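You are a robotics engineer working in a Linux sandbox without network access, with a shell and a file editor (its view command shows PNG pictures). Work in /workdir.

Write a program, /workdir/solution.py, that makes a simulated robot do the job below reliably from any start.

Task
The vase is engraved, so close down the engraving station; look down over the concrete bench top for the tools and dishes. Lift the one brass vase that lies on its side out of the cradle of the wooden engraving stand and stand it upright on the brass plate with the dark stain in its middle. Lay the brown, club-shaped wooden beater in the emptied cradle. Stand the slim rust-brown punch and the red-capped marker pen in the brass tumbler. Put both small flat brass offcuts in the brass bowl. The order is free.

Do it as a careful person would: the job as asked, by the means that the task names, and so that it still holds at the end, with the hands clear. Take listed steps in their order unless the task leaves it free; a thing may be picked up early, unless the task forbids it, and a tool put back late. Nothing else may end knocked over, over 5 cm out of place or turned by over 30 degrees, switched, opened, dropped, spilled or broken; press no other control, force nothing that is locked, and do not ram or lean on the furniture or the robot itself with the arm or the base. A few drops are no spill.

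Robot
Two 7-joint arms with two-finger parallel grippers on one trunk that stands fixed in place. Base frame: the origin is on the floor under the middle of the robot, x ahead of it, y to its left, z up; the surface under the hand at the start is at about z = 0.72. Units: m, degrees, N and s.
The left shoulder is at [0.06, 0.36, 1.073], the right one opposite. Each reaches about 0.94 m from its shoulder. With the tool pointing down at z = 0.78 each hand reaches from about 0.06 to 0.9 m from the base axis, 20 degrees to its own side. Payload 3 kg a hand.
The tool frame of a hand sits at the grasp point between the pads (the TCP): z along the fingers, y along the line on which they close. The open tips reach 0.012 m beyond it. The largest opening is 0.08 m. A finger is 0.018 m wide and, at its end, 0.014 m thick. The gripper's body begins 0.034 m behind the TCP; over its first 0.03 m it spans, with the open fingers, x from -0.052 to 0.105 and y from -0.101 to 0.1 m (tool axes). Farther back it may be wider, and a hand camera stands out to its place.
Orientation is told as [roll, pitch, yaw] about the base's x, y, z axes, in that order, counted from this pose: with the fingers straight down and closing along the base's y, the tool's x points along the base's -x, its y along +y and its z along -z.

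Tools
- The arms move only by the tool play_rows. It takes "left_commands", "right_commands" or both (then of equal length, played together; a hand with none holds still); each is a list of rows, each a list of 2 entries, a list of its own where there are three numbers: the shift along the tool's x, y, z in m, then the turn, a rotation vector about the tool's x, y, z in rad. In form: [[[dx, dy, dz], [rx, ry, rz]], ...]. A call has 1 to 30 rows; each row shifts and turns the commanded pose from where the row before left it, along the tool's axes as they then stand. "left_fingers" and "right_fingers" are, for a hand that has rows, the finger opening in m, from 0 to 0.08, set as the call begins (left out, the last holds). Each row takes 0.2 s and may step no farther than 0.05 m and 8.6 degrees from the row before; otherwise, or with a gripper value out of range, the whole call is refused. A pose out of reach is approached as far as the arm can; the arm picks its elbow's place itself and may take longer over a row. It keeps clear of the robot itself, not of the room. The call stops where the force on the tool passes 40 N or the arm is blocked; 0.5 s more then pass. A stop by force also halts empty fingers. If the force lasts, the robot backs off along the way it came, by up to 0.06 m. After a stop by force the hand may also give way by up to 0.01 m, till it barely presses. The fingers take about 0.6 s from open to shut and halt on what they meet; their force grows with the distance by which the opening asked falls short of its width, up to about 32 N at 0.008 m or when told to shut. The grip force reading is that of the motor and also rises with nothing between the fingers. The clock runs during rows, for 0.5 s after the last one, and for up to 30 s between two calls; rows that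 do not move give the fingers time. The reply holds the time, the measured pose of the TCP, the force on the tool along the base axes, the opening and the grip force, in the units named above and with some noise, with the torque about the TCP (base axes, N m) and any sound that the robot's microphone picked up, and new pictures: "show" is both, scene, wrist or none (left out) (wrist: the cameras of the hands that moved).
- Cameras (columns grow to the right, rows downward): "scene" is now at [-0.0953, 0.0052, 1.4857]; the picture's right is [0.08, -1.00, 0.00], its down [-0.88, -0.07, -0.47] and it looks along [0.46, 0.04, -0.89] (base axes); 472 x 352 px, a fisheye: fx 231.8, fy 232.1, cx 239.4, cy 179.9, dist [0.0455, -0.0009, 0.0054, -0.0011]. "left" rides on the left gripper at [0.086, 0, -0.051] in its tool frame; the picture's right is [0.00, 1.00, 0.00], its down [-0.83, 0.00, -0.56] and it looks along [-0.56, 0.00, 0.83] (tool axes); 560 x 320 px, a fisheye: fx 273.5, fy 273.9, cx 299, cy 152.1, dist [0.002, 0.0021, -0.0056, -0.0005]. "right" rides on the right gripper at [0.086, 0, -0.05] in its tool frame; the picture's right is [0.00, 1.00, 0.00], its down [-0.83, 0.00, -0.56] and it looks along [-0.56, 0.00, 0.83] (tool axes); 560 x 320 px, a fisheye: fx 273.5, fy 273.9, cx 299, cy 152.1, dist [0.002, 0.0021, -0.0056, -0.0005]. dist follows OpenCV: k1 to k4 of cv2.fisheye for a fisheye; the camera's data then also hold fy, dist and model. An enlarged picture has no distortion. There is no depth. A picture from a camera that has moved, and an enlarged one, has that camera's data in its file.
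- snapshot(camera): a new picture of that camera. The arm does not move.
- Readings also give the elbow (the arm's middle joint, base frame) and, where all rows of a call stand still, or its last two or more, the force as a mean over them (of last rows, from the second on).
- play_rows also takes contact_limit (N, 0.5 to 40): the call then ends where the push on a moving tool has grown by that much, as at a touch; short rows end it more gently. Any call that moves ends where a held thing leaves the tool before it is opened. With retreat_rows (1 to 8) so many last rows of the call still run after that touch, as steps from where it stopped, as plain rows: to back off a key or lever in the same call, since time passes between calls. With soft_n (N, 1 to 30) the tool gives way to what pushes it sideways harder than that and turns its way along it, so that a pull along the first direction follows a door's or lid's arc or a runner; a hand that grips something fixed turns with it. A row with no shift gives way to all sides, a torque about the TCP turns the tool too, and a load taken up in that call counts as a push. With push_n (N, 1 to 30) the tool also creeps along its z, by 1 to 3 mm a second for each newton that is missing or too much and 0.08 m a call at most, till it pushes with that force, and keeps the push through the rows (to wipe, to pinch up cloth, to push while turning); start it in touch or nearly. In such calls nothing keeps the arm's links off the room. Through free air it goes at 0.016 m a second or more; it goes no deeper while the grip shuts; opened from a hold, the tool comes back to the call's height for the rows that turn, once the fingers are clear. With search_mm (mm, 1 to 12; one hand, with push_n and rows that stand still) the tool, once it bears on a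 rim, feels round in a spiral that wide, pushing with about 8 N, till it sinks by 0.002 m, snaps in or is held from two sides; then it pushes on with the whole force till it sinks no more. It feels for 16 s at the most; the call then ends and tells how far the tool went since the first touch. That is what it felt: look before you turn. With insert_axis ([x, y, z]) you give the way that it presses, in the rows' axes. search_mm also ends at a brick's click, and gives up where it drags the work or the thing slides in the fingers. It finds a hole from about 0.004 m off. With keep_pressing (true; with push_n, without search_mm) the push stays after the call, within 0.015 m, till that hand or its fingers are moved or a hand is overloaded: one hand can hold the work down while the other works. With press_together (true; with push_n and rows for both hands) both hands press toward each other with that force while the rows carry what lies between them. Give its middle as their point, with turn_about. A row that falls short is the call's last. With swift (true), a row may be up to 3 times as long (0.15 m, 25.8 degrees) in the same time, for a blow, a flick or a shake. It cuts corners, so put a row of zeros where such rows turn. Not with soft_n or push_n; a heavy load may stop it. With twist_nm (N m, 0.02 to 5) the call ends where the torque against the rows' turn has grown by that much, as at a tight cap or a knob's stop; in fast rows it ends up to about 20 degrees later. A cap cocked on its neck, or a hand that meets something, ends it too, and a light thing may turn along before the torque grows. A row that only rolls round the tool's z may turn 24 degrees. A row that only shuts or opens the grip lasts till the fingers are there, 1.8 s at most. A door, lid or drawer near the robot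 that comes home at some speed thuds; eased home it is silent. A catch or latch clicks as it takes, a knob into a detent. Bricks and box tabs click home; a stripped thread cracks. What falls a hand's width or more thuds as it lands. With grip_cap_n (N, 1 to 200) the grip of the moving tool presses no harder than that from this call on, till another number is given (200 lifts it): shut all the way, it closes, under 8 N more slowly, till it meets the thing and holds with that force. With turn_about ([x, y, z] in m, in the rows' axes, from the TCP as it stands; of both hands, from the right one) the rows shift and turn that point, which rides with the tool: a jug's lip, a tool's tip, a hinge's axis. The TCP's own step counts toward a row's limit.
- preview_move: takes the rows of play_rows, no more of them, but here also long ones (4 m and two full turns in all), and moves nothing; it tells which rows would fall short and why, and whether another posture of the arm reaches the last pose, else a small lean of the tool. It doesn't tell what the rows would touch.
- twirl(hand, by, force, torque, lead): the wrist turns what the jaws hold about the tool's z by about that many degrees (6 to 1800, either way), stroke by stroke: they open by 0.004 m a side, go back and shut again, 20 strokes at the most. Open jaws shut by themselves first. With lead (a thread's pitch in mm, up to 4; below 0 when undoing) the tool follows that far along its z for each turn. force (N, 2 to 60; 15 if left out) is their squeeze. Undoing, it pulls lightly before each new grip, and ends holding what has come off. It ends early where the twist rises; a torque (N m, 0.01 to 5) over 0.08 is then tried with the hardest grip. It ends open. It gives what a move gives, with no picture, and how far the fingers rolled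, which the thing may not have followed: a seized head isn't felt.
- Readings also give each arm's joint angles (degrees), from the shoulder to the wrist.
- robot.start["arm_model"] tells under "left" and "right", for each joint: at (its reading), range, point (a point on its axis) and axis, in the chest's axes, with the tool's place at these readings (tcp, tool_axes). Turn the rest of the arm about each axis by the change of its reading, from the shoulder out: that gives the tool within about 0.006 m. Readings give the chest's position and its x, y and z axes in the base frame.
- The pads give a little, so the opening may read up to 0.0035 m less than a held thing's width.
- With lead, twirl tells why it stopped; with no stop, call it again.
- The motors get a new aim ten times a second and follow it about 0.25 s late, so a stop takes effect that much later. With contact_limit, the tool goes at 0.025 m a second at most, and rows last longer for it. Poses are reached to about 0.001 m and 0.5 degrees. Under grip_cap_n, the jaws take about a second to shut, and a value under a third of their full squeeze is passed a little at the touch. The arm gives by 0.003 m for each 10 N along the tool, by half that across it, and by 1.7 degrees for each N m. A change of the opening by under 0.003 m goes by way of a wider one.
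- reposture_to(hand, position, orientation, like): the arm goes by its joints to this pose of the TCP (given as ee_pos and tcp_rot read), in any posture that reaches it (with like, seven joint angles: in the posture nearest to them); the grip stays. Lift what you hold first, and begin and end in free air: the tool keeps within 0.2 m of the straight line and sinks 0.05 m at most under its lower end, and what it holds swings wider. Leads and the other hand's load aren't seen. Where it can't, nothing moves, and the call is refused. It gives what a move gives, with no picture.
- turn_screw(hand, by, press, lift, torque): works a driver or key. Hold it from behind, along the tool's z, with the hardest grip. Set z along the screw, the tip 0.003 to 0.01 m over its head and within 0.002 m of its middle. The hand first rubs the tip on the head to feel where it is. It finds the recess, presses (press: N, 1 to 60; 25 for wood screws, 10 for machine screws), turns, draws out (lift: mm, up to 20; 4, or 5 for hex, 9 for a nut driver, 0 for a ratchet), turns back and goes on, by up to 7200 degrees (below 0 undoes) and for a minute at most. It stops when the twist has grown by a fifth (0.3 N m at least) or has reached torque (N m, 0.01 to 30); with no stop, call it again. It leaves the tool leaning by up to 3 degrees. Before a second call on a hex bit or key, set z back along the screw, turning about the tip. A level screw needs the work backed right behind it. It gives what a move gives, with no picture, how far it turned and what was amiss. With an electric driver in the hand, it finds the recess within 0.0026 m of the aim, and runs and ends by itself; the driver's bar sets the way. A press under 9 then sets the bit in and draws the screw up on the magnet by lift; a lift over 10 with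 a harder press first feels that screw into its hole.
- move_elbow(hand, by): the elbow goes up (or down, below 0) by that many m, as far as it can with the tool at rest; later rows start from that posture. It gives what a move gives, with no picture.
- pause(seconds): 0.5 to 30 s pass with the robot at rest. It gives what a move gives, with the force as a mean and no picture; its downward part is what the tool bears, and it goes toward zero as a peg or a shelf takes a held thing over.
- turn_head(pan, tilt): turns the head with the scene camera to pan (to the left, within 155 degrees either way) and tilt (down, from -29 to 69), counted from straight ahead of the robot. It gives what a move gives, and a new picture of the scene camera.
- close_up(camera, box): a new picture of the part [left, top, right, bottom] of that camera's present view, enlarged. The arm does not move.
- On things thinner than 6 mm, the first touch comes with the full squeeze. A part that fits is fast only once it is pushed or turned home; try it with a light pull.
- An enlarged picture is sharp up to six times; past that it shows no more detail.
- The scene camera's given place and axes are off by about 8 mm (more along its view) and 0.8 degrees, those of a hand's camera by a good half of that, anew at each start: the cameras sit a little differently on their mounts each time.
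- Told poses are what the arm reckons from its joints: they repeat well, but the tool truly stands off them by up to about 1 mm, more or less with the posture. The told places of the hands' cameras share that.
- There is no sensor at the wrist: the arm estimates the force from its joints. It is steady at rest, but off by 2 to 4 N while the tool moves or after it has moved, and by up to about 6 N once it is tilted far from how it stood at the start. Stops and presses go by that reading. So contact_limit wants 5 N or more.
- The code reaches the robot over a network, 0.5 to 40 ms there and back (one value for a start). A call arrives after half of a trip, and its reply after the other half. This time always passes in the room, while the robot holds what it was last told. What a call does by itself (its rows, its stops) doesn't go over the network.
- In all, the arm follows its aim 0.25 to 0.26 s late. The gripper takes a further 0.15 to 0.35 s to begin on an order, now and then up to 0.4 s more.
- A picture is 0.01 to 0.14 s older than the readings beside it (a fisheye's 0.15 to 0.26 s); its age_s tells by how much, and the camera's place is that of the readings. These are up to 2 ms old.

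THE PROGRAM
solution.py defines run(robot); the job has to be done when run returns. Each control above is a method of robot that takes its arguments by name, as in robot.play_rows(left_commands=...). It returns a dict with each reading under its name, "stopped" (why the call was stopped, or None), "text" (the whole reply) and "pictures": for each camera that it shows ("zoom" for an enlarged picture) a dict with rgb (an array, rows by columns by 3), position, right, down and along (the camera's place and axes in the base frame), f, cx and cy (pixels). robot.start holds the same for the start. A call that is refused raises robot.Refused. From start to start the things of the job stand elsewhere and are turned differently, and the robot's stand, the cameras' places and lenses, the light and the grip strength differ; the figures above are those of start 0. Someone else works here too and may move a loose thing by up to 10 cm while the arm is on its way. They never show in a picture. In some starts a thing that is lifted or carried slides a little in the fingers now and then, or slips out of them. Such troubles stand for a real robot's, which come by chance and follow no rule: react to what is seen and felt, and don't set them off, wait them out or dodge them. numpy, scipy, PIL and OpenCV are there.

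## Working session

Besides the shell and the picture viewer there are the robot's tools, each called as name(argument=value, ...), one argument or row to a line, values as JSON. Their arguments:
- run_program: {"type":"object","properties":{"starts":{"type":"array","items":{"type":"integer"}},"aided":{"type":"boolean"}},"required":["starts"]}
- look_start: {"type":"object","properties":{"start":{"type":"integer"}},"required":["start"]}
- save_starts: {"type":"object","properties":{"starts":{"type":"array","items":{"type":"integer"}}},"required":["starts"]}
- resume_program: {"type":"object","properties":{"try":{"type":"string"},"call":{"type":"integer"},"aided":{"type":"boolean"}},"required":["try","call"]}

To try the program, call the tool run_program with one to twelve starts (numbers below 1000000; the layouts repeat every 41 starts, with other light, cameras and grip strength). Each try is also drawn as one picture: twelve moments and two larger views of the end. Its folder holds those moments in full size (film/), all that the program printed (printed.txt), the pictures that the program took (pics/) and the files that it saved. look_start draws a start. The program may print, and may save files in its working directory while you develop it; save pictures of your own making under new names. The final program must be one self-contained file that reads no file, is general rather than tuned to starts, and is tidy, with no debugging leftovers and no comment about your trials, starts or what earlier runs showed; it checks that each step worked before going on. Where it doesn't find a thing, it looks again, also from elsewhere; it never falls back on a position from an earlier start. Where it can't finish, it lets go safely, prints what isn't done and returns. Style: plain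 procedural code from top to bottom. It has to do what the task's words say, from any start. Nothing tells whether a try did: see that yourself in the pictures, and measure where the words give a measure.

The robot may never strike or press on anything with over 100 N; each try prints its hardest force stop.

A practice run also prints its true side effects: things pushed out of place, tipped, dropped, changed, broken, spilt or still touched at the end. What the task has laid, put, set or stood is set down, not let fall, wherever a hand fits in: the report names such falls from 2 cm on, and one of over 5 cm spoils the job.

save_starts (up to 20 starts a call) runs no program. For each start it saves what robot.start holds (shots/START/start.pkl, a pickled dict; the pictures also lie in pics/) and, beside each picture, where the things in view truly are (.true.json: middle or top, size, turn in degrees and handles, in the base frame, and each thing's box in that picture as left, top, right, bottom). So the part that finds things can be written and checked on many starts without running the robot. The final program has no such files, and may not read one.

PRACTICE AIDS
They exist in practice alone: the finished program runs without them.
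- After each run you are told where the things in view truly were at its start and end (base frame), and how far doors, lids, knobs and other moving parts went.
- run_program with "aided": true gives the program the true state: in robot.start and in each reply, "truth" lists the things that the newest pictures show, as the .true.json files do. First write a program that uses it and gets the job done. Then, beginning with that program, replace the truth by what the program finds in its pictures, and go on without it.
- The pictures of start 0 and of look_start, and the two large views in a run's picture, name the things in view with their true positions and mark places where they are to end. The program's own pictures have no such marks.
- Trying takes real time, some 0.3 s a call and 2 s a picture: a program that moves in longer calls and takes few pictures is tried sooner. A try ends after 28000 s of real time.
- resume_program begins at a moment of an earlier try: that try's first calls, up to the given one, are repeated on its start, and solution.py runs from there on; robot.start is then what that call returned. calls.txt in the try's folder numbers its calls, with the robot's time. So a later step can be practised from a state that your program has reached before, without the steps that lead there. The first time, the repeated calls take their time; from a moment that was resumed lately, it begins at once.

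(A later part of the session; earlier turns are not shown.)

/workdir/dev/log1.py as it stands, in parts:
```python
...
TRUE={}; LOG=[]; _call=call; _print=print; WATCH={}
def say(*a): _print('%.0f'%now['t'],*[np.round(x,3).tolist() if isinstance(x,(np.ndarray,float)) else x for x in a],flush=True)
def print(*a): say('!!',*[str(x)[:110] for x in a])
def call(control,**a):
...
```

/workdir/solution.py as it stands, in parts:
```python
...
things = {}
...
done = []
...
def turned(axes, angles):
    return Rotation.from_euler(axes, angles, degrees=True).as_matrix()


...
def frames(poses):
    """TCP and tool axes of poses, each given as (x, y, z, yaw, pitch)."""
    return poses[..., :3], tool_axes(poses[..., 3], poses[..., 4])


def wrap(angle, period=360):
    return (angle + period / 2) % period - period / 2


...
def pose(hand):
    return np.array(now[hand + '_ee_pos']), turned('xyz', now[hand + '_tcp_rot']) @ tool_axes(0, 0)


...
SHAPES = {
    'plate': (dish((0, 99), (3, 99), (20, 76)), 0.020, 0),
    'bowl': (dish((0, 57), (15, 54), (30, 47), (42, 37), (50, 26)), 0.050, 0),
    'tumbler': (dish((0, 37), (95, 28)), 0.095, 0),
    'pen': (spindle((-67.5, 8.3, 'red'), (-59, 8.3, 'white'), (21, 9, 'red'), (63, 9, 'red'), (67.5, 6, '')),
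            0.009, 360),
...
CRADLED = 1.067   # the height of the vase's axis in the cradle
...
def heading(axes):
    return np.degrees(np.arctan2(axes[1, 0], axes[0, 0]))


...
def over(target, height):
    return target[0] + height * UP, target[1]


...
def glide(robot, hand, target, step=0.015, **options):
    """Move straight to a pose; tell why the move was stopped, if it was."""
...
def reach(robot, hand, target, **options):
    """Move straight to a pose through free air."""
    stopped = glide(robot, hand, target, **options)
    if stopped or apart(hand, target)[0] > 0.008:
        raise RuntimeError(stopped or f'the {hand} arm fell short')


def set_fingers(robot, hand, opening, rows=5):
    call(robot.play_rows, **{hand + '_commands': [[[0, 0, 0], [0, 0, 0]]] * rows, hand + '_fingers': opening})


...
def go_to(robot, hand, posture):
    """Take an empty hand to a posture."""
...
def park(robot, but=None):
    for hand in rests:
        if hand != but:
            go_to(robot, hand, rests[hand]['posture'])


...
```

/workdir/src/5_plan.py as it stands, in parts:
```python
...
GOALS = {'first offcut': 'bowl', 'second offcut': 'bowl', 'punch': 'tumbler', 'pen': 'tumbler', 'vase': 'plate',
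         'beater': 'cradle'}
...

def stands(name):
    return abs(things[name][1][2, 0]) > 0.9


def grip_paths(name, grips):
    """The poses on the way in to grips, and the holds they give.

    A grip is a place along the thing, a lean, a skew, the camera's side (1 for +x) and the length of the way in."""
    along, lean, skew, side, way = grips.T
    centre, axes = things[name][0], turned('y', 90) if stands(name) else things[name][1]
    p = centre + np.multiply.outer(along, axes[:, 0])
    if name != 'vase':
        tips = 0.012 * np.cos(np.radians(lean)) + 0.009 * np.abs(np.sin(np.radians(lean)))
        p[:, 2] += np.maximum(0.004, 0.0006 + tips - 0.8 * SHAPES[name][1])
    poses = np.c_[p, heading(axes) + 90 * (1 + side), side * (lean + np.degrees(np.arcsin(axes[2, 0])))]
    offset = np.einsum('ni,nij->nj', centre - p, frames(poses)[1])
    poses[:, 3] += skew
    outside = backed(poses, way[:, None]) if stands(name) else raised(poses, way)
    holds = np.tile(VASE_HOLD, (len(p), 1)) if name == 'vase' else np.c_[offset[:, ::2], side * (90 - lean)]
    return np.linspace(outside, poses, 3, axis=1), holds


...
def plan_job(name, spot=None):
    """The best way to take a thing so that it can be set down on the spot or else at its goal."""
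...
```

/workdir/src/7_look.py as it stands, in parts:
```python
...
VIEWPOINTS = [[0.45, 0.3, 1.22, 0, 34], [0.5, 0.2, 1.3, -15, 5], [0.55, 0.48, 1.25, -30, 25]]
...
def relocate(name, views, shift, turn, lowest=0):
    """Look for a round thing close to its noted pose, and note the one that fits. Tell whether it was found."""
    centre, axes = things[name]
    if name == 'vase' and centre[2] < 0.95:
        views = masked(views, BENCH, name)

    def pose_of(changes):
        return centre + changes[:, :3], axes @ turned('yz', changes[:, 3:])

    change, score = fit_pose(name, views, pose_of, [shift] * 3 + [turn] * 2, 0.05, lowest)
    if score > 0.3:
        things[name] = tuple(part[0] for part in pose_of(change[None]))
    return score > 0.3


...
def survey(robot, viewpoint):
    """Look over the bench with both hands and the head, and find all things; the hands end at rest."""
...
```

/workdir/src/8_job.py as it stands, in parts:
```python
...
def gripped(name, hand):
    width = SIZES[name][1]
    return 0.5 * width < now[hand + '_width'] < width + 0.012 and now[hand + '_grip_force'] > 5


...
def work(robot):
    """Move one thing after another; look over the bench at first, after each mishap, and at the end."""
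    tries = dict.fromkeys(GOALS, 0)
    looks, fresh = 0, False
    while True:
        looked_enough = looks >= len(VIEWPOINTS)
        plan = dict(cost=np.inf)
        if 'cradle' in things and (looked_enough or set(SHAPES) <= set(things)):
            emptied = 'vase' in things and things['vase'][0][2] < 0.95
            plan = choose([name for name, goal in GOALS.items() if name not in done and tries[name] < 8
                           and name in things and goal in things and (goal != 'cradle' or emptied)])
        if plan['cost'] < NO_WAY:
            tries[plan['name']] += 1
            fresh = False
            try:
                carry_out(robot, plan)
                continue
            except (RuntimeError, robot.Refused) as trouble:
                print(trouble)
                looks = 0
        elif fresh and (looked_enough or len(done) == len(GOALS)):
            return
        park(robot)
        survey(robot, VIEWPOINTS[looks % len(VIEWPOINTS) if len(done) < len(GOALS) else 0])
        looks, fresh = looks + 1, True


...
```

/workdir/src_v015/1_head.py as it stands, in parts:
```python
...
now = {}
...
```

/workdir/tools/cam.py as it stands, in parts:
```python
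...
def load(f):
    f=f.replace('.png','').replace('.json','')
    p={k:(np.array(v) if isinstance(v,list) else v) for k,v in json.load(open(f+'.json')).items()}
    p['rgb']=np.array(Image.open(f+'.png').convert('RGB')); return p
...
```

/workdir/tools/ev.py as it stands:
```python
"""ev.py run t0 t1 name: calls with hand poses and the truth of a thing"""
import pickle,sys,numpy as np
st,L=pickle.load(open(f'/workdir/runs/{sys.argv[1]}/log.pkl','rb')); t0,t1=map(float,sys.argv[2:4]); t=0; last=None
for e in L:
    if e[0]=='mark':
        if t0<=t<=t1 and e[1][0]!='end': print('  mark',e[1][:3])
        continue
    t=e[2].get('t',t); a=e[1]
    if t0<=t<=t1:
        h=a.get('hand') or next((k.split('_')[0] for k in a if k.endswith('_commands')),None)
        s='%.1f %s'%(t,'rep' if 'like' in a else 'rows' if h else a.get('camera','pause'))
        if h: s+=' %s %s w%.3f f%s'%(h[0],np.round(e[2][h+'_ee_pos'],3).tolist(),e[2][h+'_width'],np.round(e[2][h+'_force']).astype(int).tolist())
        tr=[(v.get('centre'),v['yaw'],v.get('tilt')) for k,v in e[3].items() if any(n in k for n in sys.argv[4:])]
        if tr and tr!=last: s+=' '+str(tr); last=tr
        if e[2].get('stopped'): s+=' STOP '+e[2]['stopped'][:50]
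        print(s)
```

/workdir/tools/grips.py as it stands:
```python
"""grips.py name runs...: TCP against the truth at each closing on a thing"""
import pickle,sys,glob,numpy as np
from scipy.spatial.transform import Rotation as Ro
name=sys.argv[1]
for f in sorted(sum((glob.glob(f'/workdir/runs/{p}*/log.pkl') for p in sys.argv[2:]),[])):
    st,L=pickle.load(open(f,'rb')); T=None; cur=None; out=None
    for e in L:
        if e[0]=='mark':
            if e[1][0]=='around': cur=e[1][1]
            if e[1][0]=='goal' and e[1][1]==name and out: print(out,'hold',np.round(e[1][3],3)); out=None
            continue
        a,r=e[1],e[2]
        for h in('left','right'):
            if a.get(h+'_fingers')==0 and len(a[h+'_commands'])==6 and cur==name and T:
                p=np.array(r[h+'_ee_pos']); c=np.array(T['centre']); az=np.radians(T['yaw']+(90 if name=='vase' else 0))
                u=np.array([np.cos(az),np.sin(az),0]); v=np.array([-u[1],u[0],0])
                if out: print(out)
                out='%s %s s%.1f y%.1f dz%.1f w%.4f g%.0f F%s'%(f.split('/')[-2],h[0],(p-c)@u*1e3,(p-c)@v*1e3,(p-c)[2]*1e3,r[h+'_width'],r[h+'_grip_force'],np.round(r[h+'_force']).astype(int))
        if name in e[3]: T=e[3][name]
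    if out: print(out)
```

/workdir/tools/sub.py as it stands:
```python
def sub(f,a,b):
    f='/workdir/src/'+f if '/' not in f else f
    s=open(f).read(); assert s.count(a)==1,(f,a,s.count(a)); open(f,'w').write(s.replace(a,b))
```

```bash
cd /workdir && grep -n -i "slip\|not in the fingers\|left the tool" runs/0{0,1}*/printed.txt | grep -v "^runs/016.*slipped\|^runs/017.*slipped" | cut -c1-150; grep -h "hold " runs/01[3-7]*/printed.txt | awk '{print $3,$4,$5,$6}' | sort | tr '\n' ';'; echo; awk '$2>230 && $2<300' runs/018_start200/calls.txt | awk '{printf "%s:%d%s ", $1,$2,substr($4,1,3)}'; python tools/grips.py pen 014 015 016 017 | sed 's/hold.*/H/' | cut -c1-90
```

```text
runs/005_start0/printed.txt:30:{'stopped': None, 'text': 'right hand would fall short: row 3 (row 3: joint 1, 2 at its end (1 is at the shoulder); sho
runs/013_start12/printed.txt:7:140 STOP stopped in row 6 (left hand): the held thing left the tool; the commanded pose is now the measured one
runs/013_start12/printed.txt:8:stopped in row 6 (left hand): the held thing left the tool; the commanded pose is now the measured one
runs/013_start12/printed.txt:13:313 STOP stopped (left hand): the held thing left the tool; the commanded pose is now the measured one
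runs/013_start12/printed.txt:14:the vase is not in the fingers
runs/013_start27/printed.txt:11:229 STOP stopped in row 2 (left hand): the held thing left the tool; the commanded pose is now the measured one
runs/013_start27/printed.txt:12:stopped in row 2 (left hand): the held thing left the tool; the commanded pose is now the measured one
runs/014_start27/printed.txt:8:386 STOP stopped (right hand): the held thing left the tool; the commanded pose is now the measured
runs/014_start27/printed.txt:9:386 !! stopped (right hand): the held thing left the tool; the commanded pose is now the measured one
runs/014_start27/printed.txt:10:386 !! the pen slipped out of the fingers
runs/015_start128/printed.txt:22:360 !! the pen is not in the fingers
runs/017_start137/printed.txt:7:240 !! the pen is not in the fingers
runs/017_start138/printed.txt:15:386 !! the pen is not in the fingers
runs/017_start140/printed.txt:21:599 STOP stopped in row 3 (right hand): the held thing left the tool; the commanded pose is now the
runs/017_start140/printed.txt:23:604 !! the vase is not in the fingers
runs/017_start150/printed.txt:10:411 !! the pen is not in the fingers
runs/017_start150/printed.txt:14:489 !! the pen is not in the fingers
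runs/018_start200/printed.txt:1:stopped (left hand): the held thing left the tool; the commanded pose is now the measured one
runs/018_start200/printed.txt:2:the pen slipped out of the fingers
runs/018_start200/printed.txt:4:the vase is not in the fingers
runs/018_start200/printed.txt:5:the vase is not in the fingers
runs/018_start200/printed.txt:6:the vase is not in the fingers
runs/018_start200/printed.txt:7:the vase is not in the fingers
beater 1->6 dp 2;beater 2->7 dp 1;beater 4->12 dp 3;beater 5->7 dp 3;beater 5->8 dp 2;beater 6->7 dp 0;beater 7->1 dp -3;beater left err [-0.0,;beater left err [-0.0,;beater left err [-1.0,;beater left err [0.0,;beater left err [1.0,;long offcut left err;long offcut left err;long offcut left err;long offcut left err;long offcut left err;long offcut right err;pen 2->7 dp -3;pen 2->7 dp -9;pen 2->9 dp 3;pen 3->6 dp -9;pen 5->5 dp 0;pen 6->5 dp 5;pen 7->2 dp -2;pen 7->2 dp 10;pen 7->7 dp 11;pen 8->7 dp -0;pen left err [-0.0,;pen left err [-0.0,;pen left err [-1.0,;pen left err [-1.0,;pen left err [-1.0,;pen left err [1.0,;pen left err [1.0,;pen right err [-1.0,;pen right err [0.0,;punch 1->7 dp -7;punch 3->7 dp -3;punch 6->4 dp -6;punch 7->2 dp -6;punch 8->3 dp -5;punch left err [-1.0,;punch left err [-1.0,;punch left err [0.0,;punch left err [0.0,;punch left err [0.0,;punch left err [1.0,;punch left err [1.0,;punch left err [2.0,;punch right err [-1.0,;punch right err [0.0,;short offcut left err;short offcut left err;short offcut left err;short offcut left err;short offcut left err;short offcut right err;vase 2->6 dp -0;vase 52->52 dp 0;vase 52->52 dp 0;vase 55->55 dp 0;vase 6->2 dp -3;vase 7->1 dp -3;vase 8->5 dp 3;vase 9->3 dp 4;vase left err [-1.0,;vase left err [-2.0,;vase left err [-9.0,;vase left err [0.0,;vase left err [1.0,;
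132:231rep 133:232pau 134:232clo 135:232sna 136:232clo 137:236pla 138:241pla 139:242pla 140:244pla 141:245pla 142:247pla 143:259rep 144:261rep 145:262rep 146:263rep 147:265rep 148:266pau 149:266clo 150:266clo 151:270pla 152:270clo 153:270clo 154:274pla 155:274clo 156:274clo 157:275tur 158:275clo 159:276pau 160:276clo 014_start1 r s50.9 y-0.7 dz7.7 w0.0191 g27 F[1 1 1] H
014_start12 r s50.6 y2.3 dz7.9 w0.0193 g26 F[-1  1  3] H
014_start19 r s-48.8 y1.3 dz7.2 w0.0160 g27 F[0 1 2] H
014_start27 l s-3.0 y-0.2 dz7.8 w0.0156 g45 F[3 0 0] H
014_start27 r s-48.2 y2.2 dz8.9 w0.0156 g45 F[-2  0 -2]
014_start27 r s53.5 y0.4 dz7.9 w0.0191 g45 F[-2  1 -1] H
014_start3 l s50.7 y1.3 dz8.1 w0.0194 g24 F[ 0 -1  2] H
014_start7 r s-54.1 y0.7 dz8.1 w0.0156 g35 F[ 1 -1  1] H
015_start127 r s-51.3 y1.1 dz7.8 w0.0159 g31 F[ 3  0 -1] H
015_start128 r s54.7 y0.0 dz8.2 w0.0190 g38 F[ 0 -1  2] H
015_start128 r s-111.9 y-52.7 dz7.0 w0.0000 g29 F[0 0 1]
015_start128 l s52.8 y1.2 dz6.2 w0.0167 g37 F[ 0 -1  1] H
015_start129 l s52.4 y0.8 dz7.3 w0.0192 g27 F[-1  2  1] H
015_start129 l s-53.2 y2.1 dz6.5 w0.0159 g28 F[0 1 3] H
015_start129 r s-54.2 y1.6 dz7.3 w0.0159 g27 F[ 0  1 -1] H
015_start131 r s52.0 y0.8 dz8.7 w0.0191 g41 F[-1 -1  1] H
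015_start133 r s-51.8 y2.4 dz7.9 w0.0156 g44 F[ 0  2 -1] H
015_start134 r s-44.5 y3.0 dz7.5 w0.0158 g36 F[0 2 1] H
015_start143 r s-48.6 y1.3 dz7.4 w0.0160 g27 F[-2 -2  0] H
015_start146 r s53.8 y1.8 dz6.5 w0.0195 g29 F[0 0 0] H
015_start156 r s-58.4 y0.6 dz8.3 w0.0160 g21 F[0 1 1] H
015_start163 l s-47.2 y1.6 dz6.2 w0.0158 g26 F[0 2 0] H
016_start132 r s54.2 y0.9 dz9.0 w0.0192 g42 F[ 1 -1 -1] H
016_start137 r s-54.3 y1.5 dz7.4 w0.0157 g31 F[0 0 1] H
016_start138 l s51.8 y1.7 dz7.7 w0.0195 g32 F[-2  2  1] H
016_start139 r s52.5 y0.3 dz8.0 w0.0192 g41 F[0 0 1] H
016_start140 r s-54.2 y2.6 dz7.5 w0.0156 g43 F[ 1 -1  0] H
016_start141 r s-49.7 y1.6 dz6.6 w0.0158 g34 F[1 0 1] H
016_start144 r s49.7 y-0.0 dz7.5 w0.0192 g35 F[0 0 0] H
016_start147 l s-50.6 y-0.1 dz8.7 w0.0160 g22 F[ 1  2 -1] H
017_start132 r s54.9 y0.7 dz8.3 w0.0191 g42 F[ 2 -1 -1] H
017_start137 r s-50.9 y1.7 dz7.4 w0.0157 g30 F[1 0 1]
017_start137 r s-51.9 y1.9 dz6.8 w0.0157 g31 F[ 0 -1  0] H
017_start138 l s47.7 y0.9 dz7.2 w0.0191 g32 F[-2  1  1]
017_start138 l s53.2 y-1.1 dz7.2 w0.0195 g32 F[-1  1 -1] H
017_start140 r s-56.5 y0.4 dz7.4 w0.0156 g43 F[1 0 0] H
017_start148 r s-48.4 y4.4 dz5.9 w0.0158 g39 F[ 1 -1 -1]
017_start148 l s47.3 y3.7 dz9.3 w0.0168 g40 F[ 0 -1 -1] H
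017_start149 r s-46.8 y3.1 dz6.8 w0.0157 g38 F[1 2 1]
017_start149 r s-56.3 y2.0 dz9.1 w0.0157 g39 F[ 1 -1  1] H
017_start150 l s-18.8 y1.4 dz7.3 w0.0157 g35 F[-2  0  0] H
017_start150 r s-53.2 y0.6 dz7.4 w0.0157 g35 F[2 0 1]
017_start150 r s1.2 y59.7 dz7.4 w0.0000 g27 F[ 1  0 -1]
017_start150 l s-49.3 y-0.2 dz5.9 w0.0157 g35 F[-1  0  0] H
017_start151 l s-53.7 y1.5 dz7.9 w0.0155 g41 F[-2 -1  1] H
```

```bash
cd /workdir && cat > tools/slides.py <<'E'
"""slides.py runs...: true shift of each held thing in the tool frame while carried"""
import pickle,sys,glob,numpy as np
from scipy.spatial.transform import Rotation as Ro
D=np.diag([-1,1,-1.]); n={}
for f in sorted(sum((glob.glob(f'/workdir/runs/{p}*/log.pkl') for p in sys.argv[1:]),[])):
    st,L=pickle.load(open(f,'rb')); cur=None; on=False; now={}
    for e in L:
        if e[0]=='mark':
            if e[1][0]=='around': cur,hand=e[1][1:3]
            continue
        a,r=e[1],e[2]; now.update(r)
        if not cur: continue
        if a.get(hand+'_fingers')==0 and len(a[hand+'_commands'])==6: on=True; tr=[]; t0=r['t']; key=None
        if on:
            p=np.array(now[hand+'_ee_pos']); R=Ro.from_euler('xyz',now[hand+'_tcp_rot'],degrees=True).as_matrix()@D
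            if key is None:
                ks=[k for k in e[3] if k==cur or ('offcut' in k and 'offcut' in cur)]
                key=min(ks,key=lambda k:np.linalg.norm(e[3][k]['centre']-p),default=None)
            if key in e[3] and not a.get(hand+'_fingers'): tr.append((r['t']-t0,p[2],((e[3][key]['centre']-p)@R*1000),now[hand+'_width'],'like' in a))
            if a.get(hand+'_fingers'):
                on=False; n[cur[-6:]]=n.get(cur[-6:],0)+1
                tr=[x for x in tr if x[0]>0.5]
                for x,y in zip(tr,tr[1:]):
                    d=y[2]-x[2]
                    if np.linalg.norm(d)>3.5 and x[3]>0.004: print(f.split('/')[-2][:3],f.split('/')[-2][9:],cur[-6:],'t%.0f-%.0f z%.2f-%.2f'%(x[0],y[0],x[1],y[1]),d.round().astype(int),'w%.0f'%(y[3]*1e3),'rep' if y[4] else '')
print(n)
E
python tools/slides.py 013 014 015 016 017 | tr '\n' ';' | cut -c1-7000
```

```text
Traceback (most recent call last):
  File "/workdir/tools/slides.py", line 9, in <module>
    if e[1][0]=='around': cur,hand=e[1][1:3]
                          ^^^^^^^^
ValueError: not enough values to unpack (expected 2, got 1)
```

```bash
cd /workdir && sed -i "s/if e\[1\]\[0\]=='around': cur,hand=e\[1\]\[1:3\]/if e[1][0]=='around' and len(e[1])>2: cur,hand=e[1][1:3]/" tools/slides.py; python tools/slides.py 014 015 016 017 | tr '\n' ';' | cut -c1-7000; echo; sed -n 3,16p runs/013_start12/printed.txt | cut -c1-140; sed -n 8,13p runs/013_start27/printed.txt | cut -c1-140
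```

```text
66 hold short offcut left err [1.0, -0.0, 2.0] tilt 11 w 0.015
78 placed short offcut  d [-0.0, -1.0, 7.0] tilt 1
107 hold punch left err [-1.0, 0.0, 2.0] tilt 9 w 0.009
121 placed punch  d [-3.0, 2.0, -2.0] tilt 12
140 STOP stopped in row 6 (left hand): the held thing left the tool; the commanded pose is now the measured one
stopped in row 6 (left hand): the held thing left the tool; the commanded pose is now the measured one
182 hold pen right err [-1.0, 0.0, -1.0] tilt 97 w 0.019
198 placed pen  d [1.0, -1.0, 1.0] tilt 97
262 hold vase left err [-2.0, 0.0, 2.0] tilt 88 w 0.031
273 placed vase spot d [3.0, 4.0, -6.0] tilt 92
313 STOP stopped (left hand): the held thing left the tool; the commanded pose is now the measured one
the vase is not in the fingers
357 real 871.462 ['long offcut', 'short offcut', 'punch', 'pen']
136 MOVED punch [0.294, 0.109, 0.734] [0.294, 0.108, 0.724]
166 hold punch left err [1.0, -0.0, -0.0] tilt 13 w 0.009
180 placed punch  d [0.0, -1.0, -1.0] tilt 15
229 STOP stopped in row 2 (left hand): the held thing left the tool; the commanded pose is now the measured one
stopped in row 2 (left hand): the held thing left the tool; the commanded pose is now the measured one
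278 STOP stopped in row 3 (left hand): the force on the tool passed its limit at 40 N (the readings are from after the stop); theTraceback (most recent call last):
  File "/workdir/tools/slides.py", line 19, in <module>
    if key in e[3] and not a.get(hand+'_fingers'): tr.append((r['t']-t0,p[2],((e[3][key]['centre']-p)@R*1000),now[hand+'_width'],'like' in a))
                                                              ~^^^^^
KeyError: 't'
```

```bash
cd /workdir && sed -i "s/tr.append((r\['t'\]-t0/tr.append((now['t']-t0/" tools/slides.py; python tools/slides.py 014 015 016 017 | tr '\n' ';' | cut -c1-7000; echo; python tools/ev.py 013_start12 125 141 pen 2>&1 | tail -8;  python tools/ev.py 013_start27 220 230 pen 2>&1 | tail -6; python tools/ev.py 014_start27 372 387 pen 2>&1 | tail -9
```

```text
014 19 vase t28-30 z1.02-1.09 [5 0 0] w32 rep;014 27 pen t8-10 z0.80-0.84 [ 17 -54  62] w0 rep;014 27 beater t29-31 z1.18-1.12 [-1  1  3] w31 rep;015 127 punch t20-21 z0.91-0.94 [0 1 4] w9 rep;015 127 pen t3-12 z0.84-0.83 [1 0 4] w16 rep;015 127 vase t3-18 z1.15-1.13 [4 0 3] w32 rep;015 128 vase t20-22 z1.03-1.02 [5 1 1] w32 rep;015 133 vase t21-22 z1.05-1.04 [ 4 -1  2] w32 rep;015 143 beater t50-52 z0.78-0.84 [-2 -1  3] w37 rep;015 156 punch t13-14 z0.80-0.84 [-1  0  3] w9 rep;015 156 vase t24-25 z1.14-1.16 [-1  0  7] w32 rep;016 141 vase t3-16 z1.15-1.13 [1 1 9] w31 rep;016 141 vase t22-24 z0.93-1.02 [0 0 6] w32 rep;017 132 vase t3-18 z1.15-1.11 [4 0 6] w32 rep;017 137 pen t1-3 z0.75-0.84 [48  1 91] w0 ;017 137 vase t2-3 z0.77-0.84 [-1  0 10] w33 ;017 138 pen t1-3 z0.75-0.84 [-49  37  85] w0 ;017 150 punch t17-19 z0.87-0.93 [-2  0  4] w9 rep;017 150 pen t2-4 z0.75-0.84 [48  3 90] w0 ;017 151 punch t3-8 z0.84-0.89 [-2  0  4] w9 rep;017 151 vase t21-22 z0.99-1.05 [ 5 -2  3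] w31 rep;{'offcut': 68, 'punch': 41, 'pen': 45, 'vase': 40, 'beater': 29};

128.9 left
128.9 right
130.1 rows l [0.406, 0.29, 0.816] w0.040 f[1, 0, 0]
133.5 rows l [0.406, 0.29, 0.744] w0.040 f[1, 0, 0]
134.7 rows l [0.406, 0.292, 0.736] w0.040 f[-2, -1, 1]
136.8 rows l [0.406, 0.292, 0.736] w0.019 f[-1, -1, 0]
137.9 rows l [0.406, 0.291, 0.75] w0.019 f[2, 0, -1] [([0.455, 0.275, 0.744], 161.0, 0)]
139.7 rows l [0.406, 0.29, 0.823] w0.000 f[0, -3, 2] [([0.453, 0.276, 0.729], 162.0, 0)] STOP stopped in row 6 (left hand): the held thing left 
220.0 rows l [0.283, 0.43, 0.814] w0.040 f[0, 1, 0] [([0.334, 0.435, 0.729], 6.0, 0)]
223.4 rows l [0.283, 0.429, 0.743] w0.040 f[1, -2, 1]
224.5 rows l [0.283, 0.43, 0.734] w0.040 f[2, 0, 0]
226.8 rows l [0.283, 0.43, 0.734] w0.016 f[2, 0, -1] [([0.334, 0.434, 0.729], 7.0, 3)]
228.2 rows l [0.282, 0.43, 0.75] w0.000 f[3, -1, 2] [([0.333, 0.428, 0.728], 6.0, 44)]
228.9 rows l [0.282, 0.429, 0.752] w0.000 f[3, 0, -2] [([0.333, 0.429, 0.728], 6.0, 36)] STOP stopped in row 2 (left hand): the held thing left 
372.4 rows r [0.357, 0.135, 0.744] w0.040 f[-1, 1, -1] [([0.325, 0.172, 0.729], 135.0, 0)]
373.9 rows r [0.358, 0.136, 0.738] w0.040 f[-2, 0, -2]
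376.0 rows r [0.358, 0.136, 0.738] w0.016 f[-2, 0, -2] [([0.325, 0.172, 0.729], 134.0, 1)]
377.2 rows r [0.358, 0.137, 0.752] w0.016 f[-2, -1, -2] [([0.325, 0.172, 0.744], 134.0, 1)]
378.9 rows r [0.357, 0.136, 0.838] w0.016 f[-2, 1, -1] [([0.325, 0.172, 0.829], 134.0, 1)]
383.6 rep r [0.378, 0.146, 0.803] w0.016 f[-3, -2, -2] [([0.333, 0.163, 0.792], 165.0, 29)]
385.7 rep r [0.386, 0.197, 0.841] w0.000 f[-2, -2, 0] [([0.342, 0.2, 0.729], 176.0, 0)] STOP stopped (right hand): the held thing left the tool
```

```bash
cd /workdir && python - <<'E'
exec(open('tools/sub.py').read())
sub('5_plan.py', """    if name != 'vase':
        tips = 0.012 * np.cos(np.radians(lean)) + 0.009 * np.abs(np.sin(np.radians(lean)))
        p[:, 2] += np.maximum(0.004, 0.0006 + tips - 0.8 * SHAPES[name][1])
""", """    if name != 'vase':
        tips = 0.012 * np.cos(np.radians(lean)) + 0.009 * np.abs(np.sin(np.radians(lean)))
        p[:, 2] += np.maximum(0.004, 0.0006 + tips - 0.8 * SHAPES[name][1])
    elif is_cradled():
        p[:, 2] = np.maximum(p[:, 2], CRADLED + 0.0025)   # any lower, the fingertips meet the cradle's bed
""")
sub('5_plan.py', """def stands(name):""", """def is_cradled():
    return things['vase'][0][2] > 0.95


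def stands(name):""")
sub('7_look.py', "if name == 'vase' and centre[2] < 0.95:", "if name == 'vase' and not is_cradled():")
sub('8_job.py', "'vase' in things and things['vase'][0][2] < 0.95", "'vase' in things and not is_cradled()")
E
cat > dev/e6.py <<'E'

# ---- dev: repeated pen lifts
def work(robot):
    survey(robot, VIEWPOINTS[0]); name='pen'; plan=None; out=''; WATCH.update(name='pen',free=['pen'],spot=None)
    for k in range(42):
        t=TRUE['pen']; old=things['pen']
        things['pen']=np.array(t['centre']),turned('z',t['yaw'])
        if abs(wrap(t['yaw']-heading(old[1])))>90 and k==0: say('flip?')
        if plan is None or np.linalg.norm(old[0]-t['centre'])>0.04 or abs(wrap(t['yaw']-heading(old[1])))>20:
            plan=plan_job('pen')
            if plan['cost']>12: say('no plan'); break
            hand=plan['hand']; park(robot,but=hand); set_fingers(robot,hand,0.04,rows=1); go_to(robot,hand,plan['posture'])
            call(robot.snapshot,camera=hand); say('grip',(plan['grip']*[1000,1,1,1,100]).round())
        v=k%3
        (path,),_=grip_paths(name,plan['grip'][None]); outside,target=frames(path[0]),frames(path[-1])
        if v==1: target=over(target,-0.0015)
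        reach(robot,hand,over(target,0.03)); glide(robot,hand,target,step=0.008)
        call(robot.play_rows,**{hand+'_commands':[[[0,0,0],[0,0,0]]]*(8 if v==2 else 6),hand+'_fingers':0},grip_cap_n=12 if v==2 else 200)
        w=now[hand+'_width']; t0=now['t']; ok=gripped(name,hand)
        for tg,st in ((over(target,0.015),0.005),(outside,0.015)):
            if ok: glide(robot,hand,tg,step=st); ok=gripped(name,hand)
        if ok: call(robot.pause,seconds=3); ok=gripped(name,hand)
        if ok:
            d=TRUE['pen']['centre'][2]-pose(hand)[0][2]; glide(robot,hand,over(target,0.001)); ok=gripped(name,hand)
        if ok: out+=' %.0f'%(d*1000)
        else: out+=' X(k%d v%d t%.1f z%.2f w%.0f)'%(k,v,now['t']-t0,pose(hand)[0][2],w*1e3)
        set_fingers(robot,hand,0.04,rows=3); glide(robot,hand,over(target,0.03 if ok else 0.1))
        if not ok: call(robot.snapshot,camera='scene')
    say(out); done.extend(GOALS)
E
cat src/*.py dev/log1.py dev/e6.py > solution.py
```

```text
(no output)
```

run_program(
  starts=[137,138,200,201,150],
  aided=true,
)

```text
start 137: the program ran to its end; ended at 675 s after 392 calls; force stops 0; side effects: none; picture: runs/020_start137/film.png
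truly, at the start (base frame, m): unfinished brass vase middle [0.777, 0.21, 1.067], turned -77.0 degrees; tarnished brass plate middle [0.47, -0.02, 0.73], turned -90.0 degrees; wooden beater middle [0.43, 0.39, 0.736], turned 0.0 degrees; stand cradle top [0.777, 0.21, 1.03], turned -77.0 degrees; marker pen middle [0.21, 0.211, 0.729], turned 98.0 degrees; brass tumbler middle [0.41, 0.302, 0.768], turned 148.0 degrees; engraving stand middle [0.782, 0.207, 0.889], turned -90.0 degrees; engraving punch middle [0.291, 0.157, 0.724], turned -91.0 degrees; brass offcut middle [0.317, -0.068, 0.724], turned -111.0 degrees; brass bowl middle [0.376, -0.23, 0.745], turned 106.0 degrees; brass offcut middle [0.331, -0.337, 0.724], turned 7.0 degrees; rail nut middle [0.734, 0.13, 1.019], turned to 0.0 degrees (shut 0.0, open 1440.0)
truly, at the end (base frame, m): unfinished brass vase middle [0.777, 0.21, 1.067], turned -77.0 degrees; tarnished brass plate middle [0.47, -0.02, 0.73], turned -90.0 degrees; wooden beater middle [0.43, 0.39, 0.736], turned 0.0 degrees; stand cradle top [0.777, 0.21, 1.03], turned -77.0 degrees; marker pen middle [0.272, 0.216, 0.729], turned 128.0 degrees; brass tumbler middle [0.41, 0.302, 0.768], turned 148.0 degrees; engraving stand middle [0.782, 0.207, 0.889], turned -90.0 degrees; engraving punch middle [0.32, 0.159, 0.724], turned 155.0 degrees; brass offcut middle [0.317, -0.068, 0.724], turned -111.0 degrees; brass bowl middle [0.376, -0.23, 0.745], turned 106.0 degrees; brass offcut middle [0.331, -0.337, 0.724], turned 7.0 degrees; crumpled grey film middle [0.259, 0.498, 0.726], its own corners [[0.216, 0.576, 0.72], [0.221, 0.417, 0.724], [0.312, 0.444, 0.722], [0.291, 0.56, 0.731]], 100% lying open; rubber slipper middle [0.427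, 0.57, 0.746], turned -72.0 degrees; finished brass vase middle [0.437, 0.731, 0.878], turned -65.0 degrees
truly, parts that move: rail nut turns from 0 (shut) to 1440 (open) degrees: 0 at the start, 0 to 0 on the way, 0 at the end; washer slides from 0 (shut) to 6 (open) mm: -0 at the start, -0 to -0 on the way, -0 at the end
9 survey vase:2 crad:2 plat:2 bowl:2 tumb:1 beat:3 pen:1 firs:2 seco:3 punc:1 
46 grip [-50.0, 34.0, 0.0, 1.0, 10.0]
110 STOP stopped in row 6 (right hand): the held thing left the tool; the commanded pose is now the
584 STOP stopped in row 6 (right hand): the held thing left the tool; the commanded pose is now the
675  X(k0 v0 t3.0 z0.84 w16) -7 -8 -9 X(k4 v1 t3.5 z0.84 w16) -8 -8 -7 -8 -9 -6 -9 -7 -7 -8 -7 -10 -9 -8 -7 -9 -8 -6 -8 -9 -7 -8 -8 -7 -8 -7 -7 -7 -8 -6 X(k35 v2 t3.1 z0.82 w16) -7 -6 X(k38 v2 t3.0 z0.84 w16) -8 -6 -8
675 real 860 6

start 138: the program ran to its end; ended at 679 s after 401 calls; force stops 0; side effects: none; picture: runs/020_start138/film.png
truly, at the start (base frame, m): unfinished brass vase middle [0.777, 0.41, 1.067], turned -77.0 degrees; tarnished brass plate middle [0.47, 0.18, 0.73], turned -90.0 degrees; wooden beater middle [0.525, 0.581, 0.736], turned 4.0 degrees; stand cradle top [0.777, 0.41, 1.03], turned -77.0 degrees; marker pen middle [0.321, 0.513, 0.729], turned 27.0 degrees; brass tumbler middle [0.408, 0.402, 0.768], turned -129.0 degrees; engraving stand middle [0.782, 0.407, 0.889], turned -90.0 degrees; engraving punch middle [0.291, 0.357, 0.724], turned -91.0 degrees; brass offcut middle [0.227, -0.02, 0.724], turned -124.0 degrees; brass bowl middle [0.351, -0.19, 0.745], turned -129.0 degrees; brass offcut middle [0.435, 0.035, 0.724], turned -40.0 degrees
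truly, at the end (base frame, m): unfinished brass vase middle [0.777, 0.41, 1.067], turned -77.0 degrees; tarnished brass plate middle [0.47, 0.18, 0.73], turned -90.0 degrees; wooden beater middle [0.525, 0.581, 0.736], turned 4.0 degrees; stand cradle top [0.777, 0.41, 1.03], turned -77.0 degrees; marker pen middle [0.33, 0.569, 0.729], turned -16.0 degrees; brass tumbler middle [0.408, 0.402, 0.768], turned -129.0 degrees; engraving stand middle [0.782, 0.407, 0.889], turned -90.0 degrees; engraving punch middle [0.291, 0.357, 0.724], turned -91.0 degrees; brass offcut middle [0.227, -0.02, 0.724], turned -124.0 degrees; brass bowl middle [0.351, -0.19, 0.745], turned -129.0 degrees; brass offcut middle [0.435, 0.035, 0.724], turned -40.0 degrees; crumpled grey film middle [0.26, 0.698, 0.726], its own corners [[0.216, 0.776, 0.72], [0.221, 0.617, 0.724], [0.312, 0.644, 0.722], [0.291, 0.76, 0.731]], 100% lying open; rubber slipper middle [0.427, 0.77, 0.746], turned -72.0 degrees; finished brass vase middle [0.437, 0.931, 0.878], turned -65.0 degrees
truly, parts that move: rail nut turns from 0 (shut) to 1440 (open) degrees: 0 at the start, 0 to 0 on the way, 0 at the end; washer slides from 0 (shut) to 6 (open) mm: -0 at the start, -0 to -0 on the way, -0 at the end
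11 survey vase:2 crad:2 plat:1 bowl:2 tumb:1 beat:4 pen:1 firs:1 seco:0 punc:1 
46 grip [54.0, -20.0, 0.0, -1.0, 10.0]
67 grip [-48.0, 34.0, 0.0, 1.0, 10.0]
152 grip [-49.0, 22.0, 0.0, -1.0, 5.0]
679  X(k0 v0 t3.1 z0.84 w19) X(k1 v1 t1.1 z0.75 w16) -8 -8 -7 X(k5 v2 t3.4 z0.84 w16) -9 -6 -9 -8 -5 -8 -8 -6 -8 -7 -7 -7 -8 -7 -8 -13 X(k22 v1 t2.5 z0.79 w16) -8 -7 -6 -7 -7 X(k28 v1 t2.5 z0.79 w16) -8 -7 -6 -8 -7 -5 -7 -8 -5 -8 -7 -5 -7
679 real 832 6

start 200: the program ran to its end; ended at 670 s after 390 calls; force stops 0; side effects: none; picture: runs/020_start200/film.png
truly, at the start (base frame, m): unfinished brass vase middle [0.777, 0.11, 1.067], turned -77.0 degrees; tarnished brass plate middle [0.47, -0.12, 0.73], turned -90.0 degrees; wooden beater middle [0.469, 0.327, 0.736], turned -172.0 degrees; stand cradle top [0.777, 0.11, 1.03], turned -77.0 degrees; marker pen middle [0.233, 0.056, 0.729], turned -81.0 degrees; brass tumbler middle [0.434, 0.144, 0.768], turned 148.0 degrees; engraving stand middle [0.782, 0.107, 0.889], turned -90.0 degrees; engraving punch middle [0.291, 0.057, 0.724], turned -91.0 degrees; brass offcut middle [0.291, -0.092, 0.724], turned 63.0 degrees; brass bowl middle [0.292, -0.333, 0.745], turned -26.0 degrees; brass offcut middle [0.424, -0.438, 0.724], turned -79.0 degrees; rail nut middle [0.734, 0.03, 1.019], turned to 0.0 degrees (shut 0.0, open 1440.0)
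truly, at the end (base frame, m): unfinished brass vase middle [0.777, 0.11, 1.067], turned -77.0 degrees; tarnished brass plate middle [0.47, -0.12, 0.73], turned -90.0 degrees; wooden beater middle [0.469, 0.327, 0.736], turned -172.0 degrees; stand cradle top [0.777, 0.11, 1.03], turned -77.0 degrees; marker pen middle [0.233, 0.004, 0.73], turned -97.0 degrees; brass tumbler middle [0.434, 0.144, 0.768], turned 148.0 degrees; engraving stand middle [0.782, 0.107, 0.889], turned -90.0 degrees; engraving punch middle [0.291, 0.057, 0.724], turned -91.0 degrees; brass offcut middle [0.291, -0.092, 0.724], turned 63.0 degrees; brass bowl middle [0.292, -0.333, 0.745], turned -26.0 degrees; brass offcut middle [0.424, -0.438, 0.724], turned -79.0 degrees; crumpled grey film middle [0.259, 0.398, 0.726], its own corners [[0.216, 0.476, 0.72], [0.221, 0.317, 0.724], [0.312, 0.344, 0.722], [0.291, 0.46, 0.731]], 100% lying open
truly, parts that move: rail nut turns from 0 (shut) to 1440 (open) degrees: 0 at the start, 0 to 0 on the way, 0 at the end; washer slides from 0 (shut) to 6 (open) mm: -0 at the start, -0 to -0 on the way, -0 at the end
9 survey vase:1 crad:1 plat:1 bowl:2 tumb:1 beat:3 pen:2 firs:3 seco:1 punc:0 
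45 grip [53.0, -20.0, -0.0, 1.0, 10.0]
302 STOP stopped in row 6 (left hand): the held thing left the tool; the commanded pose is now the 
344 STOP stopped in row 6 (left hand): the held thing left the tool; the commanded pose is now the 
670  -7 -6 -8 X(k3 v0 t3.0 z0.84 w19) X(k4 v1 t3.0 z0.84 w17) -7 -8 -5 -7 -9 X(k10 v1 t1.3 z0.75 w17) -8 -7 -11 -8 -10 -6 X(k17 v2 t3.2 z0.83 w17) -8 -5 X(k20 v2 t3.1 z0.83 w17) -7 -7 -8 -9 -7 -8 -8 -7 -8 -8 -6 -8 -8 -6 -7 -7 -10 -8 -8 -6 -7
670 real 849 6

start 201: the program ran to its end; ended at 693 s after 396 calls; force stops 0; side effects: none; picture: runs/020_start201/film.png
truly, at the start (base frame, m): unfinished brass vase middle [0.777, 0.26, 1.067], turned -77.0 degrees; tarnished brass plate middle [0.545, -0.072, 0.73], turned 96.0 degrees; wooden beater middle [0.503, 0.465, 0.736], turned -6.0 degrees; stand cradle top [0.777, 0.26, 1.03], turned -77.0 degrees; marker pen middle [0.224, 0.246, 0.729], turned -104.0 degrees; brass tumbler middle [0.383, 0.123, 0.768], turned 150.0 degrees; engraving stand middle [0.782, 0.257, 0.889], turned -90.0 degrees; engraving punch middle [0.291, 0.207, 0.724], turned -91.0 degrees; brass offcut middle [0.4, -0.116, 0.724], turned 47.0 degrees; brass bowl middle [0.27, -0.13, 0.745], turned 174.0 degrees; brass offcut middle [0.251, -0.236, 0.724], turned 65.0 degrees; rail nut middle [0.734, 0.18, 1.019], turned to 0.0 degrees (shut 0.0, open 1440.0)
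truly, at the end (base frame, m): unfinished brass vase middle [0.777, 0.26, 1.067], turned -77.0 degrees; tarnished brass plate middle [0.545, -0.072, 0.73], turned 96.0 degrees; wooden beater middle [0.503, 0.465, 0.736], turned -6.0 degrees; stand cradle top [0.777, 0.26, 1.03], turned -77.0 degrees; marker pen middle [0.218, 0.257, 0.729], turned -105.0 degrees; brass tumbler middle [0.383, 0.123, 0.768], turned 150.0 degrees; engraving stand middle [0.782, 0.257, 0.889], turned -90.0 degrees; engraving punch middle [0.291, 0.207, 0.724], turned -91.0 degrees; brass offcut middle [0.4, -0.116, 0.724], turned 47.0 degrees; brass bowl middle [0.27, -0.13, 0.745], turned 174.0 degrees; brass offcut middle [0.251, -0.236, 0.724], turned 65.0 degrees; crumpled grey film middle [0.26, 0.548, 0.726], its own corners [[0.216, 0.626, 0.72], [0.221, 0.467, 0.724], [0.312, 0.494, 0.722], [0.291, 0.61, 0.731]], 100% lying open
truly, parts that move: rail nut turns from 0 (shut) to 1440 (open) degrees: 0 at the start, 0 to 0 on the way, 0 at the end; washer slides from 0 (shut) to 6 (open) mm: -0 at the start, -0 to -0 on the way, -0 at the end
10 survey vase:2 crad:2 plat:1 bowl:1 tumb:1 beat:3 pen:3 firs:2 seco:1 punc:0 
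46 grip [51.0, -17.0, -0.0, -1.0, 10.0]
693  -8 -6 -7 -7 -6 -8 -8 -6 -8 -8 -5 -8 -6 -6 -7 -8 -6 -8 -9 -7 -8 -8 -7 -8 -7 -6 -8 -7 -6 -7 -8 -6 -7 -8 -6 -8 -8 -6 -7 -8 -6 -7
693 real 868 6

start 150: the program ran to its end; ended at 691 s after 397 calls; force stops 0; side effects: none; picture: runs/020_start150/film.png
truly, at the start (base frame, m): unfinished brass vase middle [0.777, 0.31, 1.067], turned -77.0 degrees; tarnished brass plate middle [0.532, 0.054, 0.73], turned 170.0 degrees; wooden beater middle [0.492, 0.335, 0.736], turned -81.0 degrees; stand cradle top [0.777, 0.31, 1.03], turned -77.0 degrees; marker pen middle [0.334, 0.435, 0.729], turned 6.0 degrees; brass tumbler middle [0.394, 0.35, 0.768], turned -94.0 degrees; engraving stand middle [0.782, 0.307, 0.889], turned -90.0 degrees; engraving punch middle [0.291, 0.257, 0.724], turned -91.0 degrees; brass offcut middle [0.227, 0.142, 0.724], turned -88.0 degrees; brass bowl middle [0.253, -0.062, 0.745], turned -119.0 degrees; brass offcut middle [0.297, -0.28, 0.724], turned 146.0 degrees; rail nut middle [0.734, 0.23, 1.019], turned to 0.0 degrees (shut 0.0, open 1440.0)
truly, at the end (base frame, m): unfinished brass vase middle [0.777, 0.31, 1.067], turned -77.0 degrees; tarnished brass plate middle [0.532, 0.054, 0.73], turned 170.0 degrees; wooden beater middle [0.492, 0.335, 0.736], turned -81.0 degrees; stand cradle top [0.777, 0.31, 1.03], turned -77.0 degrees; marker pen middle [0.278, 0.48, 0.73], turned -20.0 degrees; brass tumbler middle [0.399, 0.341, 0.768], turned -89.0 degrees; engraving stand middle [0.782, 0.307, 0.889], turned -90.0 degrees; engraving punch middle [0.291, 0.257, 0.724], turned -91.0 degrees; brass offcut middle [0.227, 0.142, 0.724], turned -88.0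 degrees; brass bowl middle [0.253, -0.062, 0.745], turned -119.0 degrees; brass offcut middle [0.297, -0.28, 0.724], turned 146.0 degrees; crumpled grey film middle [0.26, 0.598, 0.726], its own corners [[0.216, 0.676, 0.72], [0.221, 0.517, 0.724], [0.312, 0.544, 0.722], [0.291, 0.66, 0.731]], 100% lying open; rubber slipper middle [0.427, 0.67, 0.746], turned -72.0 degrees; finished brass vase middle [0.437, 0.831, 0.878], turned -65.0 degrees; finished brass vase middle [0.562, 0.831, 0.878], turned -40.0 degrees
truly, parts that move: rail nut turns from 0 (shut) to 1440 (open) degrees: 0 at the start, 0 to 0 on the way, 0 at the end; washer slides from 0 (shut) to 6 (open) mm: -0 at the start, -0 to -0 on the way, -0 at the end
10 survey vase:2 crad:2 plat:2 bowl:1 tumb:1 beat:2 pen:0 firs:1 seco:3 punc:1 
48 TARGET MOVE pen [-0.037, 0.024, 0.0]
49 TARGET MOVE pen [-0.037, 0.032, 0.0]
49 grip [-53.0, 8.0, -0.0, 1.0, 5.0]
67 grip [51.0, -35.0, -0.0, -1.0, 10.0]
200 STOP stopped in row 6 (left hand): the held thing left the tool; the commanded pose is now the 
320 STOP stopped in row 6 (left hand): the held thing left the tool; the commanded pose is now the 
394 STOP stopped in row 6 (left hand): the held thing left the tool; the commanded pose is now the 
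656 STOP stopped in row 6 (left hand): the held thing left the tool; the commanded pose is now the 
691  X(k0 v0 t0.0 z0.74 w0) -6 -8 -8 -6 -8 -7 -6 -8 X(k9 v0 t3.1 z0.83 w18) -6 -8 -8 -7 -8 -10 -6 X(k17 v2 t3.4 z0.84 w17) -9 -11 -8 -8 X(k22 v1 t3.1 z0.82 w17) -8 -8 -8 -9 -8 -7 -8 -9 -6 -8 -8 -6 -10 -8 -7 -8 X(k39 v0 t3.0 z0.83 w17) -8 -7
691 real 834 6
```

```bash
cd /workdir && cat src/*.py > solution.py; awk '$2>275 && $2<645' runs/018_start200/calls.txt | awk '{printf "%s:%d%s ", $1,$2,substr($4,1,3)}'; echo; ls runs/018_start200/pics | grep png | awk 'NR>55 && NR<=112' | tr '\n' ' '
```

```text
157:275tur 158:275clo 159:276pau 160:276clo 161:307pla 162:311rep 163:312rep 164:314rep 165:315rep 166:317rep 167:318pau 168:318clo 169:318sna 170:318clo 171:324pla 172:326pla 173:328pla 174:330pla 175:331pla 176:333pla 177:348rep 178:349rep 179:350rep 180:351rep 181:352pau 182:352clo 183:352sna 184:352clo 185:356pla 186:361pla 187:364pla 188:366pla 189:369pla 190:372pla 191:376rep 192:377pau 193:377clo 194:377sna 195:377clo 196:381pla 197:385pla 198:386pla 199:389pla 200:390pla 201:392pla 202:404rep 203:406rep 204:408rep 205:409rep 206:410pau 207:410clo 208:410sna 209:410clo 210:415rep 211:416rep 212:418rep 213:420rep 214:421pau 215:421clo 216:421sna 217:421clo 218:437rep 219:439rep 220:440rep 221:442rep 222:443pau 223:443clo 224:443sna 225:443clo 226:447rep 227:448rep 228:450rep 229:452rep 230:453pau 231:453clo 232:453sna 233:453clo 234:469rep 235:471rep 236:472rep 237:474rep 238:475pau 239:475clo 240:475sna 241:475clo 242:478rep 243:480rep 244:482rep 245:483rep 246:484pau 247:484clo 248:484sna 249:484clo 250:500rep 251:502rep 252:503rep 253:505rep 254:506pau 255:506clo 256:506sna 257:506clo 258:509rep 259:511rep 260:513rep 261:514rep 262:515pau 263:515clo 264:515sna 265:515clo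 266:530rep 267:531pau 268:531clo 269:531sna 270:531clo 271:535pla 272:541pla 273:544pla 274:546pla 275:548pla 276:550rep 277:552rep 278:553rep 279:554rep 280:555pau 281:555clo 282:555clo 283:560pla 284:560clo 285:560clo 286:563pla 287:563clo 288:563clo 289:564tur 290:564clo 291:565pau 292:565clo 293:597pla 294:598rep 295:600rep 296:601rep 297:602rep 298:603pau 299:603clo 300:603sna 301:603clo 302:607pla 303:611pla 304:613pla 305:615pla 306:616pla 307:618pla 308:630rep 309:632rep 310:633rep 311:634rep 312:635pau 313:635clo 314:635sna 315:635clo 316:639rep 317:641rep 318:642rep 319:644rep 
182_zoom.png 183_zoom.png 184_scene.png 185_zoom.png 187_zoom.png 196_zoom.png 197_left.png 198_zoom.png 212_zoom.png 213_left.png 214_zoom.png 224_zoom.png 225_left.png 226_zoom.png 240_zoom.png 241_left.png 242_zoom.png 248_zoom.png 249_left.png 250_zoom.png 257_zoom.png 258_left.png 259_zoom.png 265_zoom.png 266_left.png 267_zoom.png 274_zoom.png 275_left.png 276_zoom.png 282_zoom.png 283_left.png 284_zoom.png 291_zoom.png 292_left.png 293_zoom.png 299_zoom.png 300_left.png 301_zoom.png 305_zoom.png 306_left.png 307_zoom.png 318_zoom.png 319_zoom.png 322_zoom.png 323_zoom.png 325_zoom.png 326_zoom.png 327_scene.png 328_zoom.png 330_zoom.png 338_zoom.png 339_left.png 340_zoom.png 353_zoom.png 354_left.png 355_zoom.png 361_zoom.png 
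```

```bash
cd /workdir && cat > tools/mont.py <<'E'
"""mont.py dir height cols names...: montage to /tmp/a.png"""
import sys,glob
from PIL import Image
d,H,C=sys.argv[1],int(sys.argv[2]),int(sys.argv[3])
ims=[Image.open(glob.glob(f'/workdir/runs/{d}/pics/{f}*.png')[0]).convert('RGB') for f in sys.argv[4:]]
ims=[i.resize((int(i.width*H/i.height),H),Image.LANCZOS) for i in ims]
rows=[ims[k:k+C] for k in range(0,len(ims),C)]
o=Image.new('RGB',(max(sum(i.width for i in r) for r in rows),H*len(rows)))
for k,r in enumerate(rows):
    x=0
    for i in r: o.paste(i,(x,H*k)); x+=i.width
o.save('/tmp/a.png')
E
python tools/mont.py 018_start200 340 3 240 241 242 248 249 250 353 354 355
```

```text
(no output)
```

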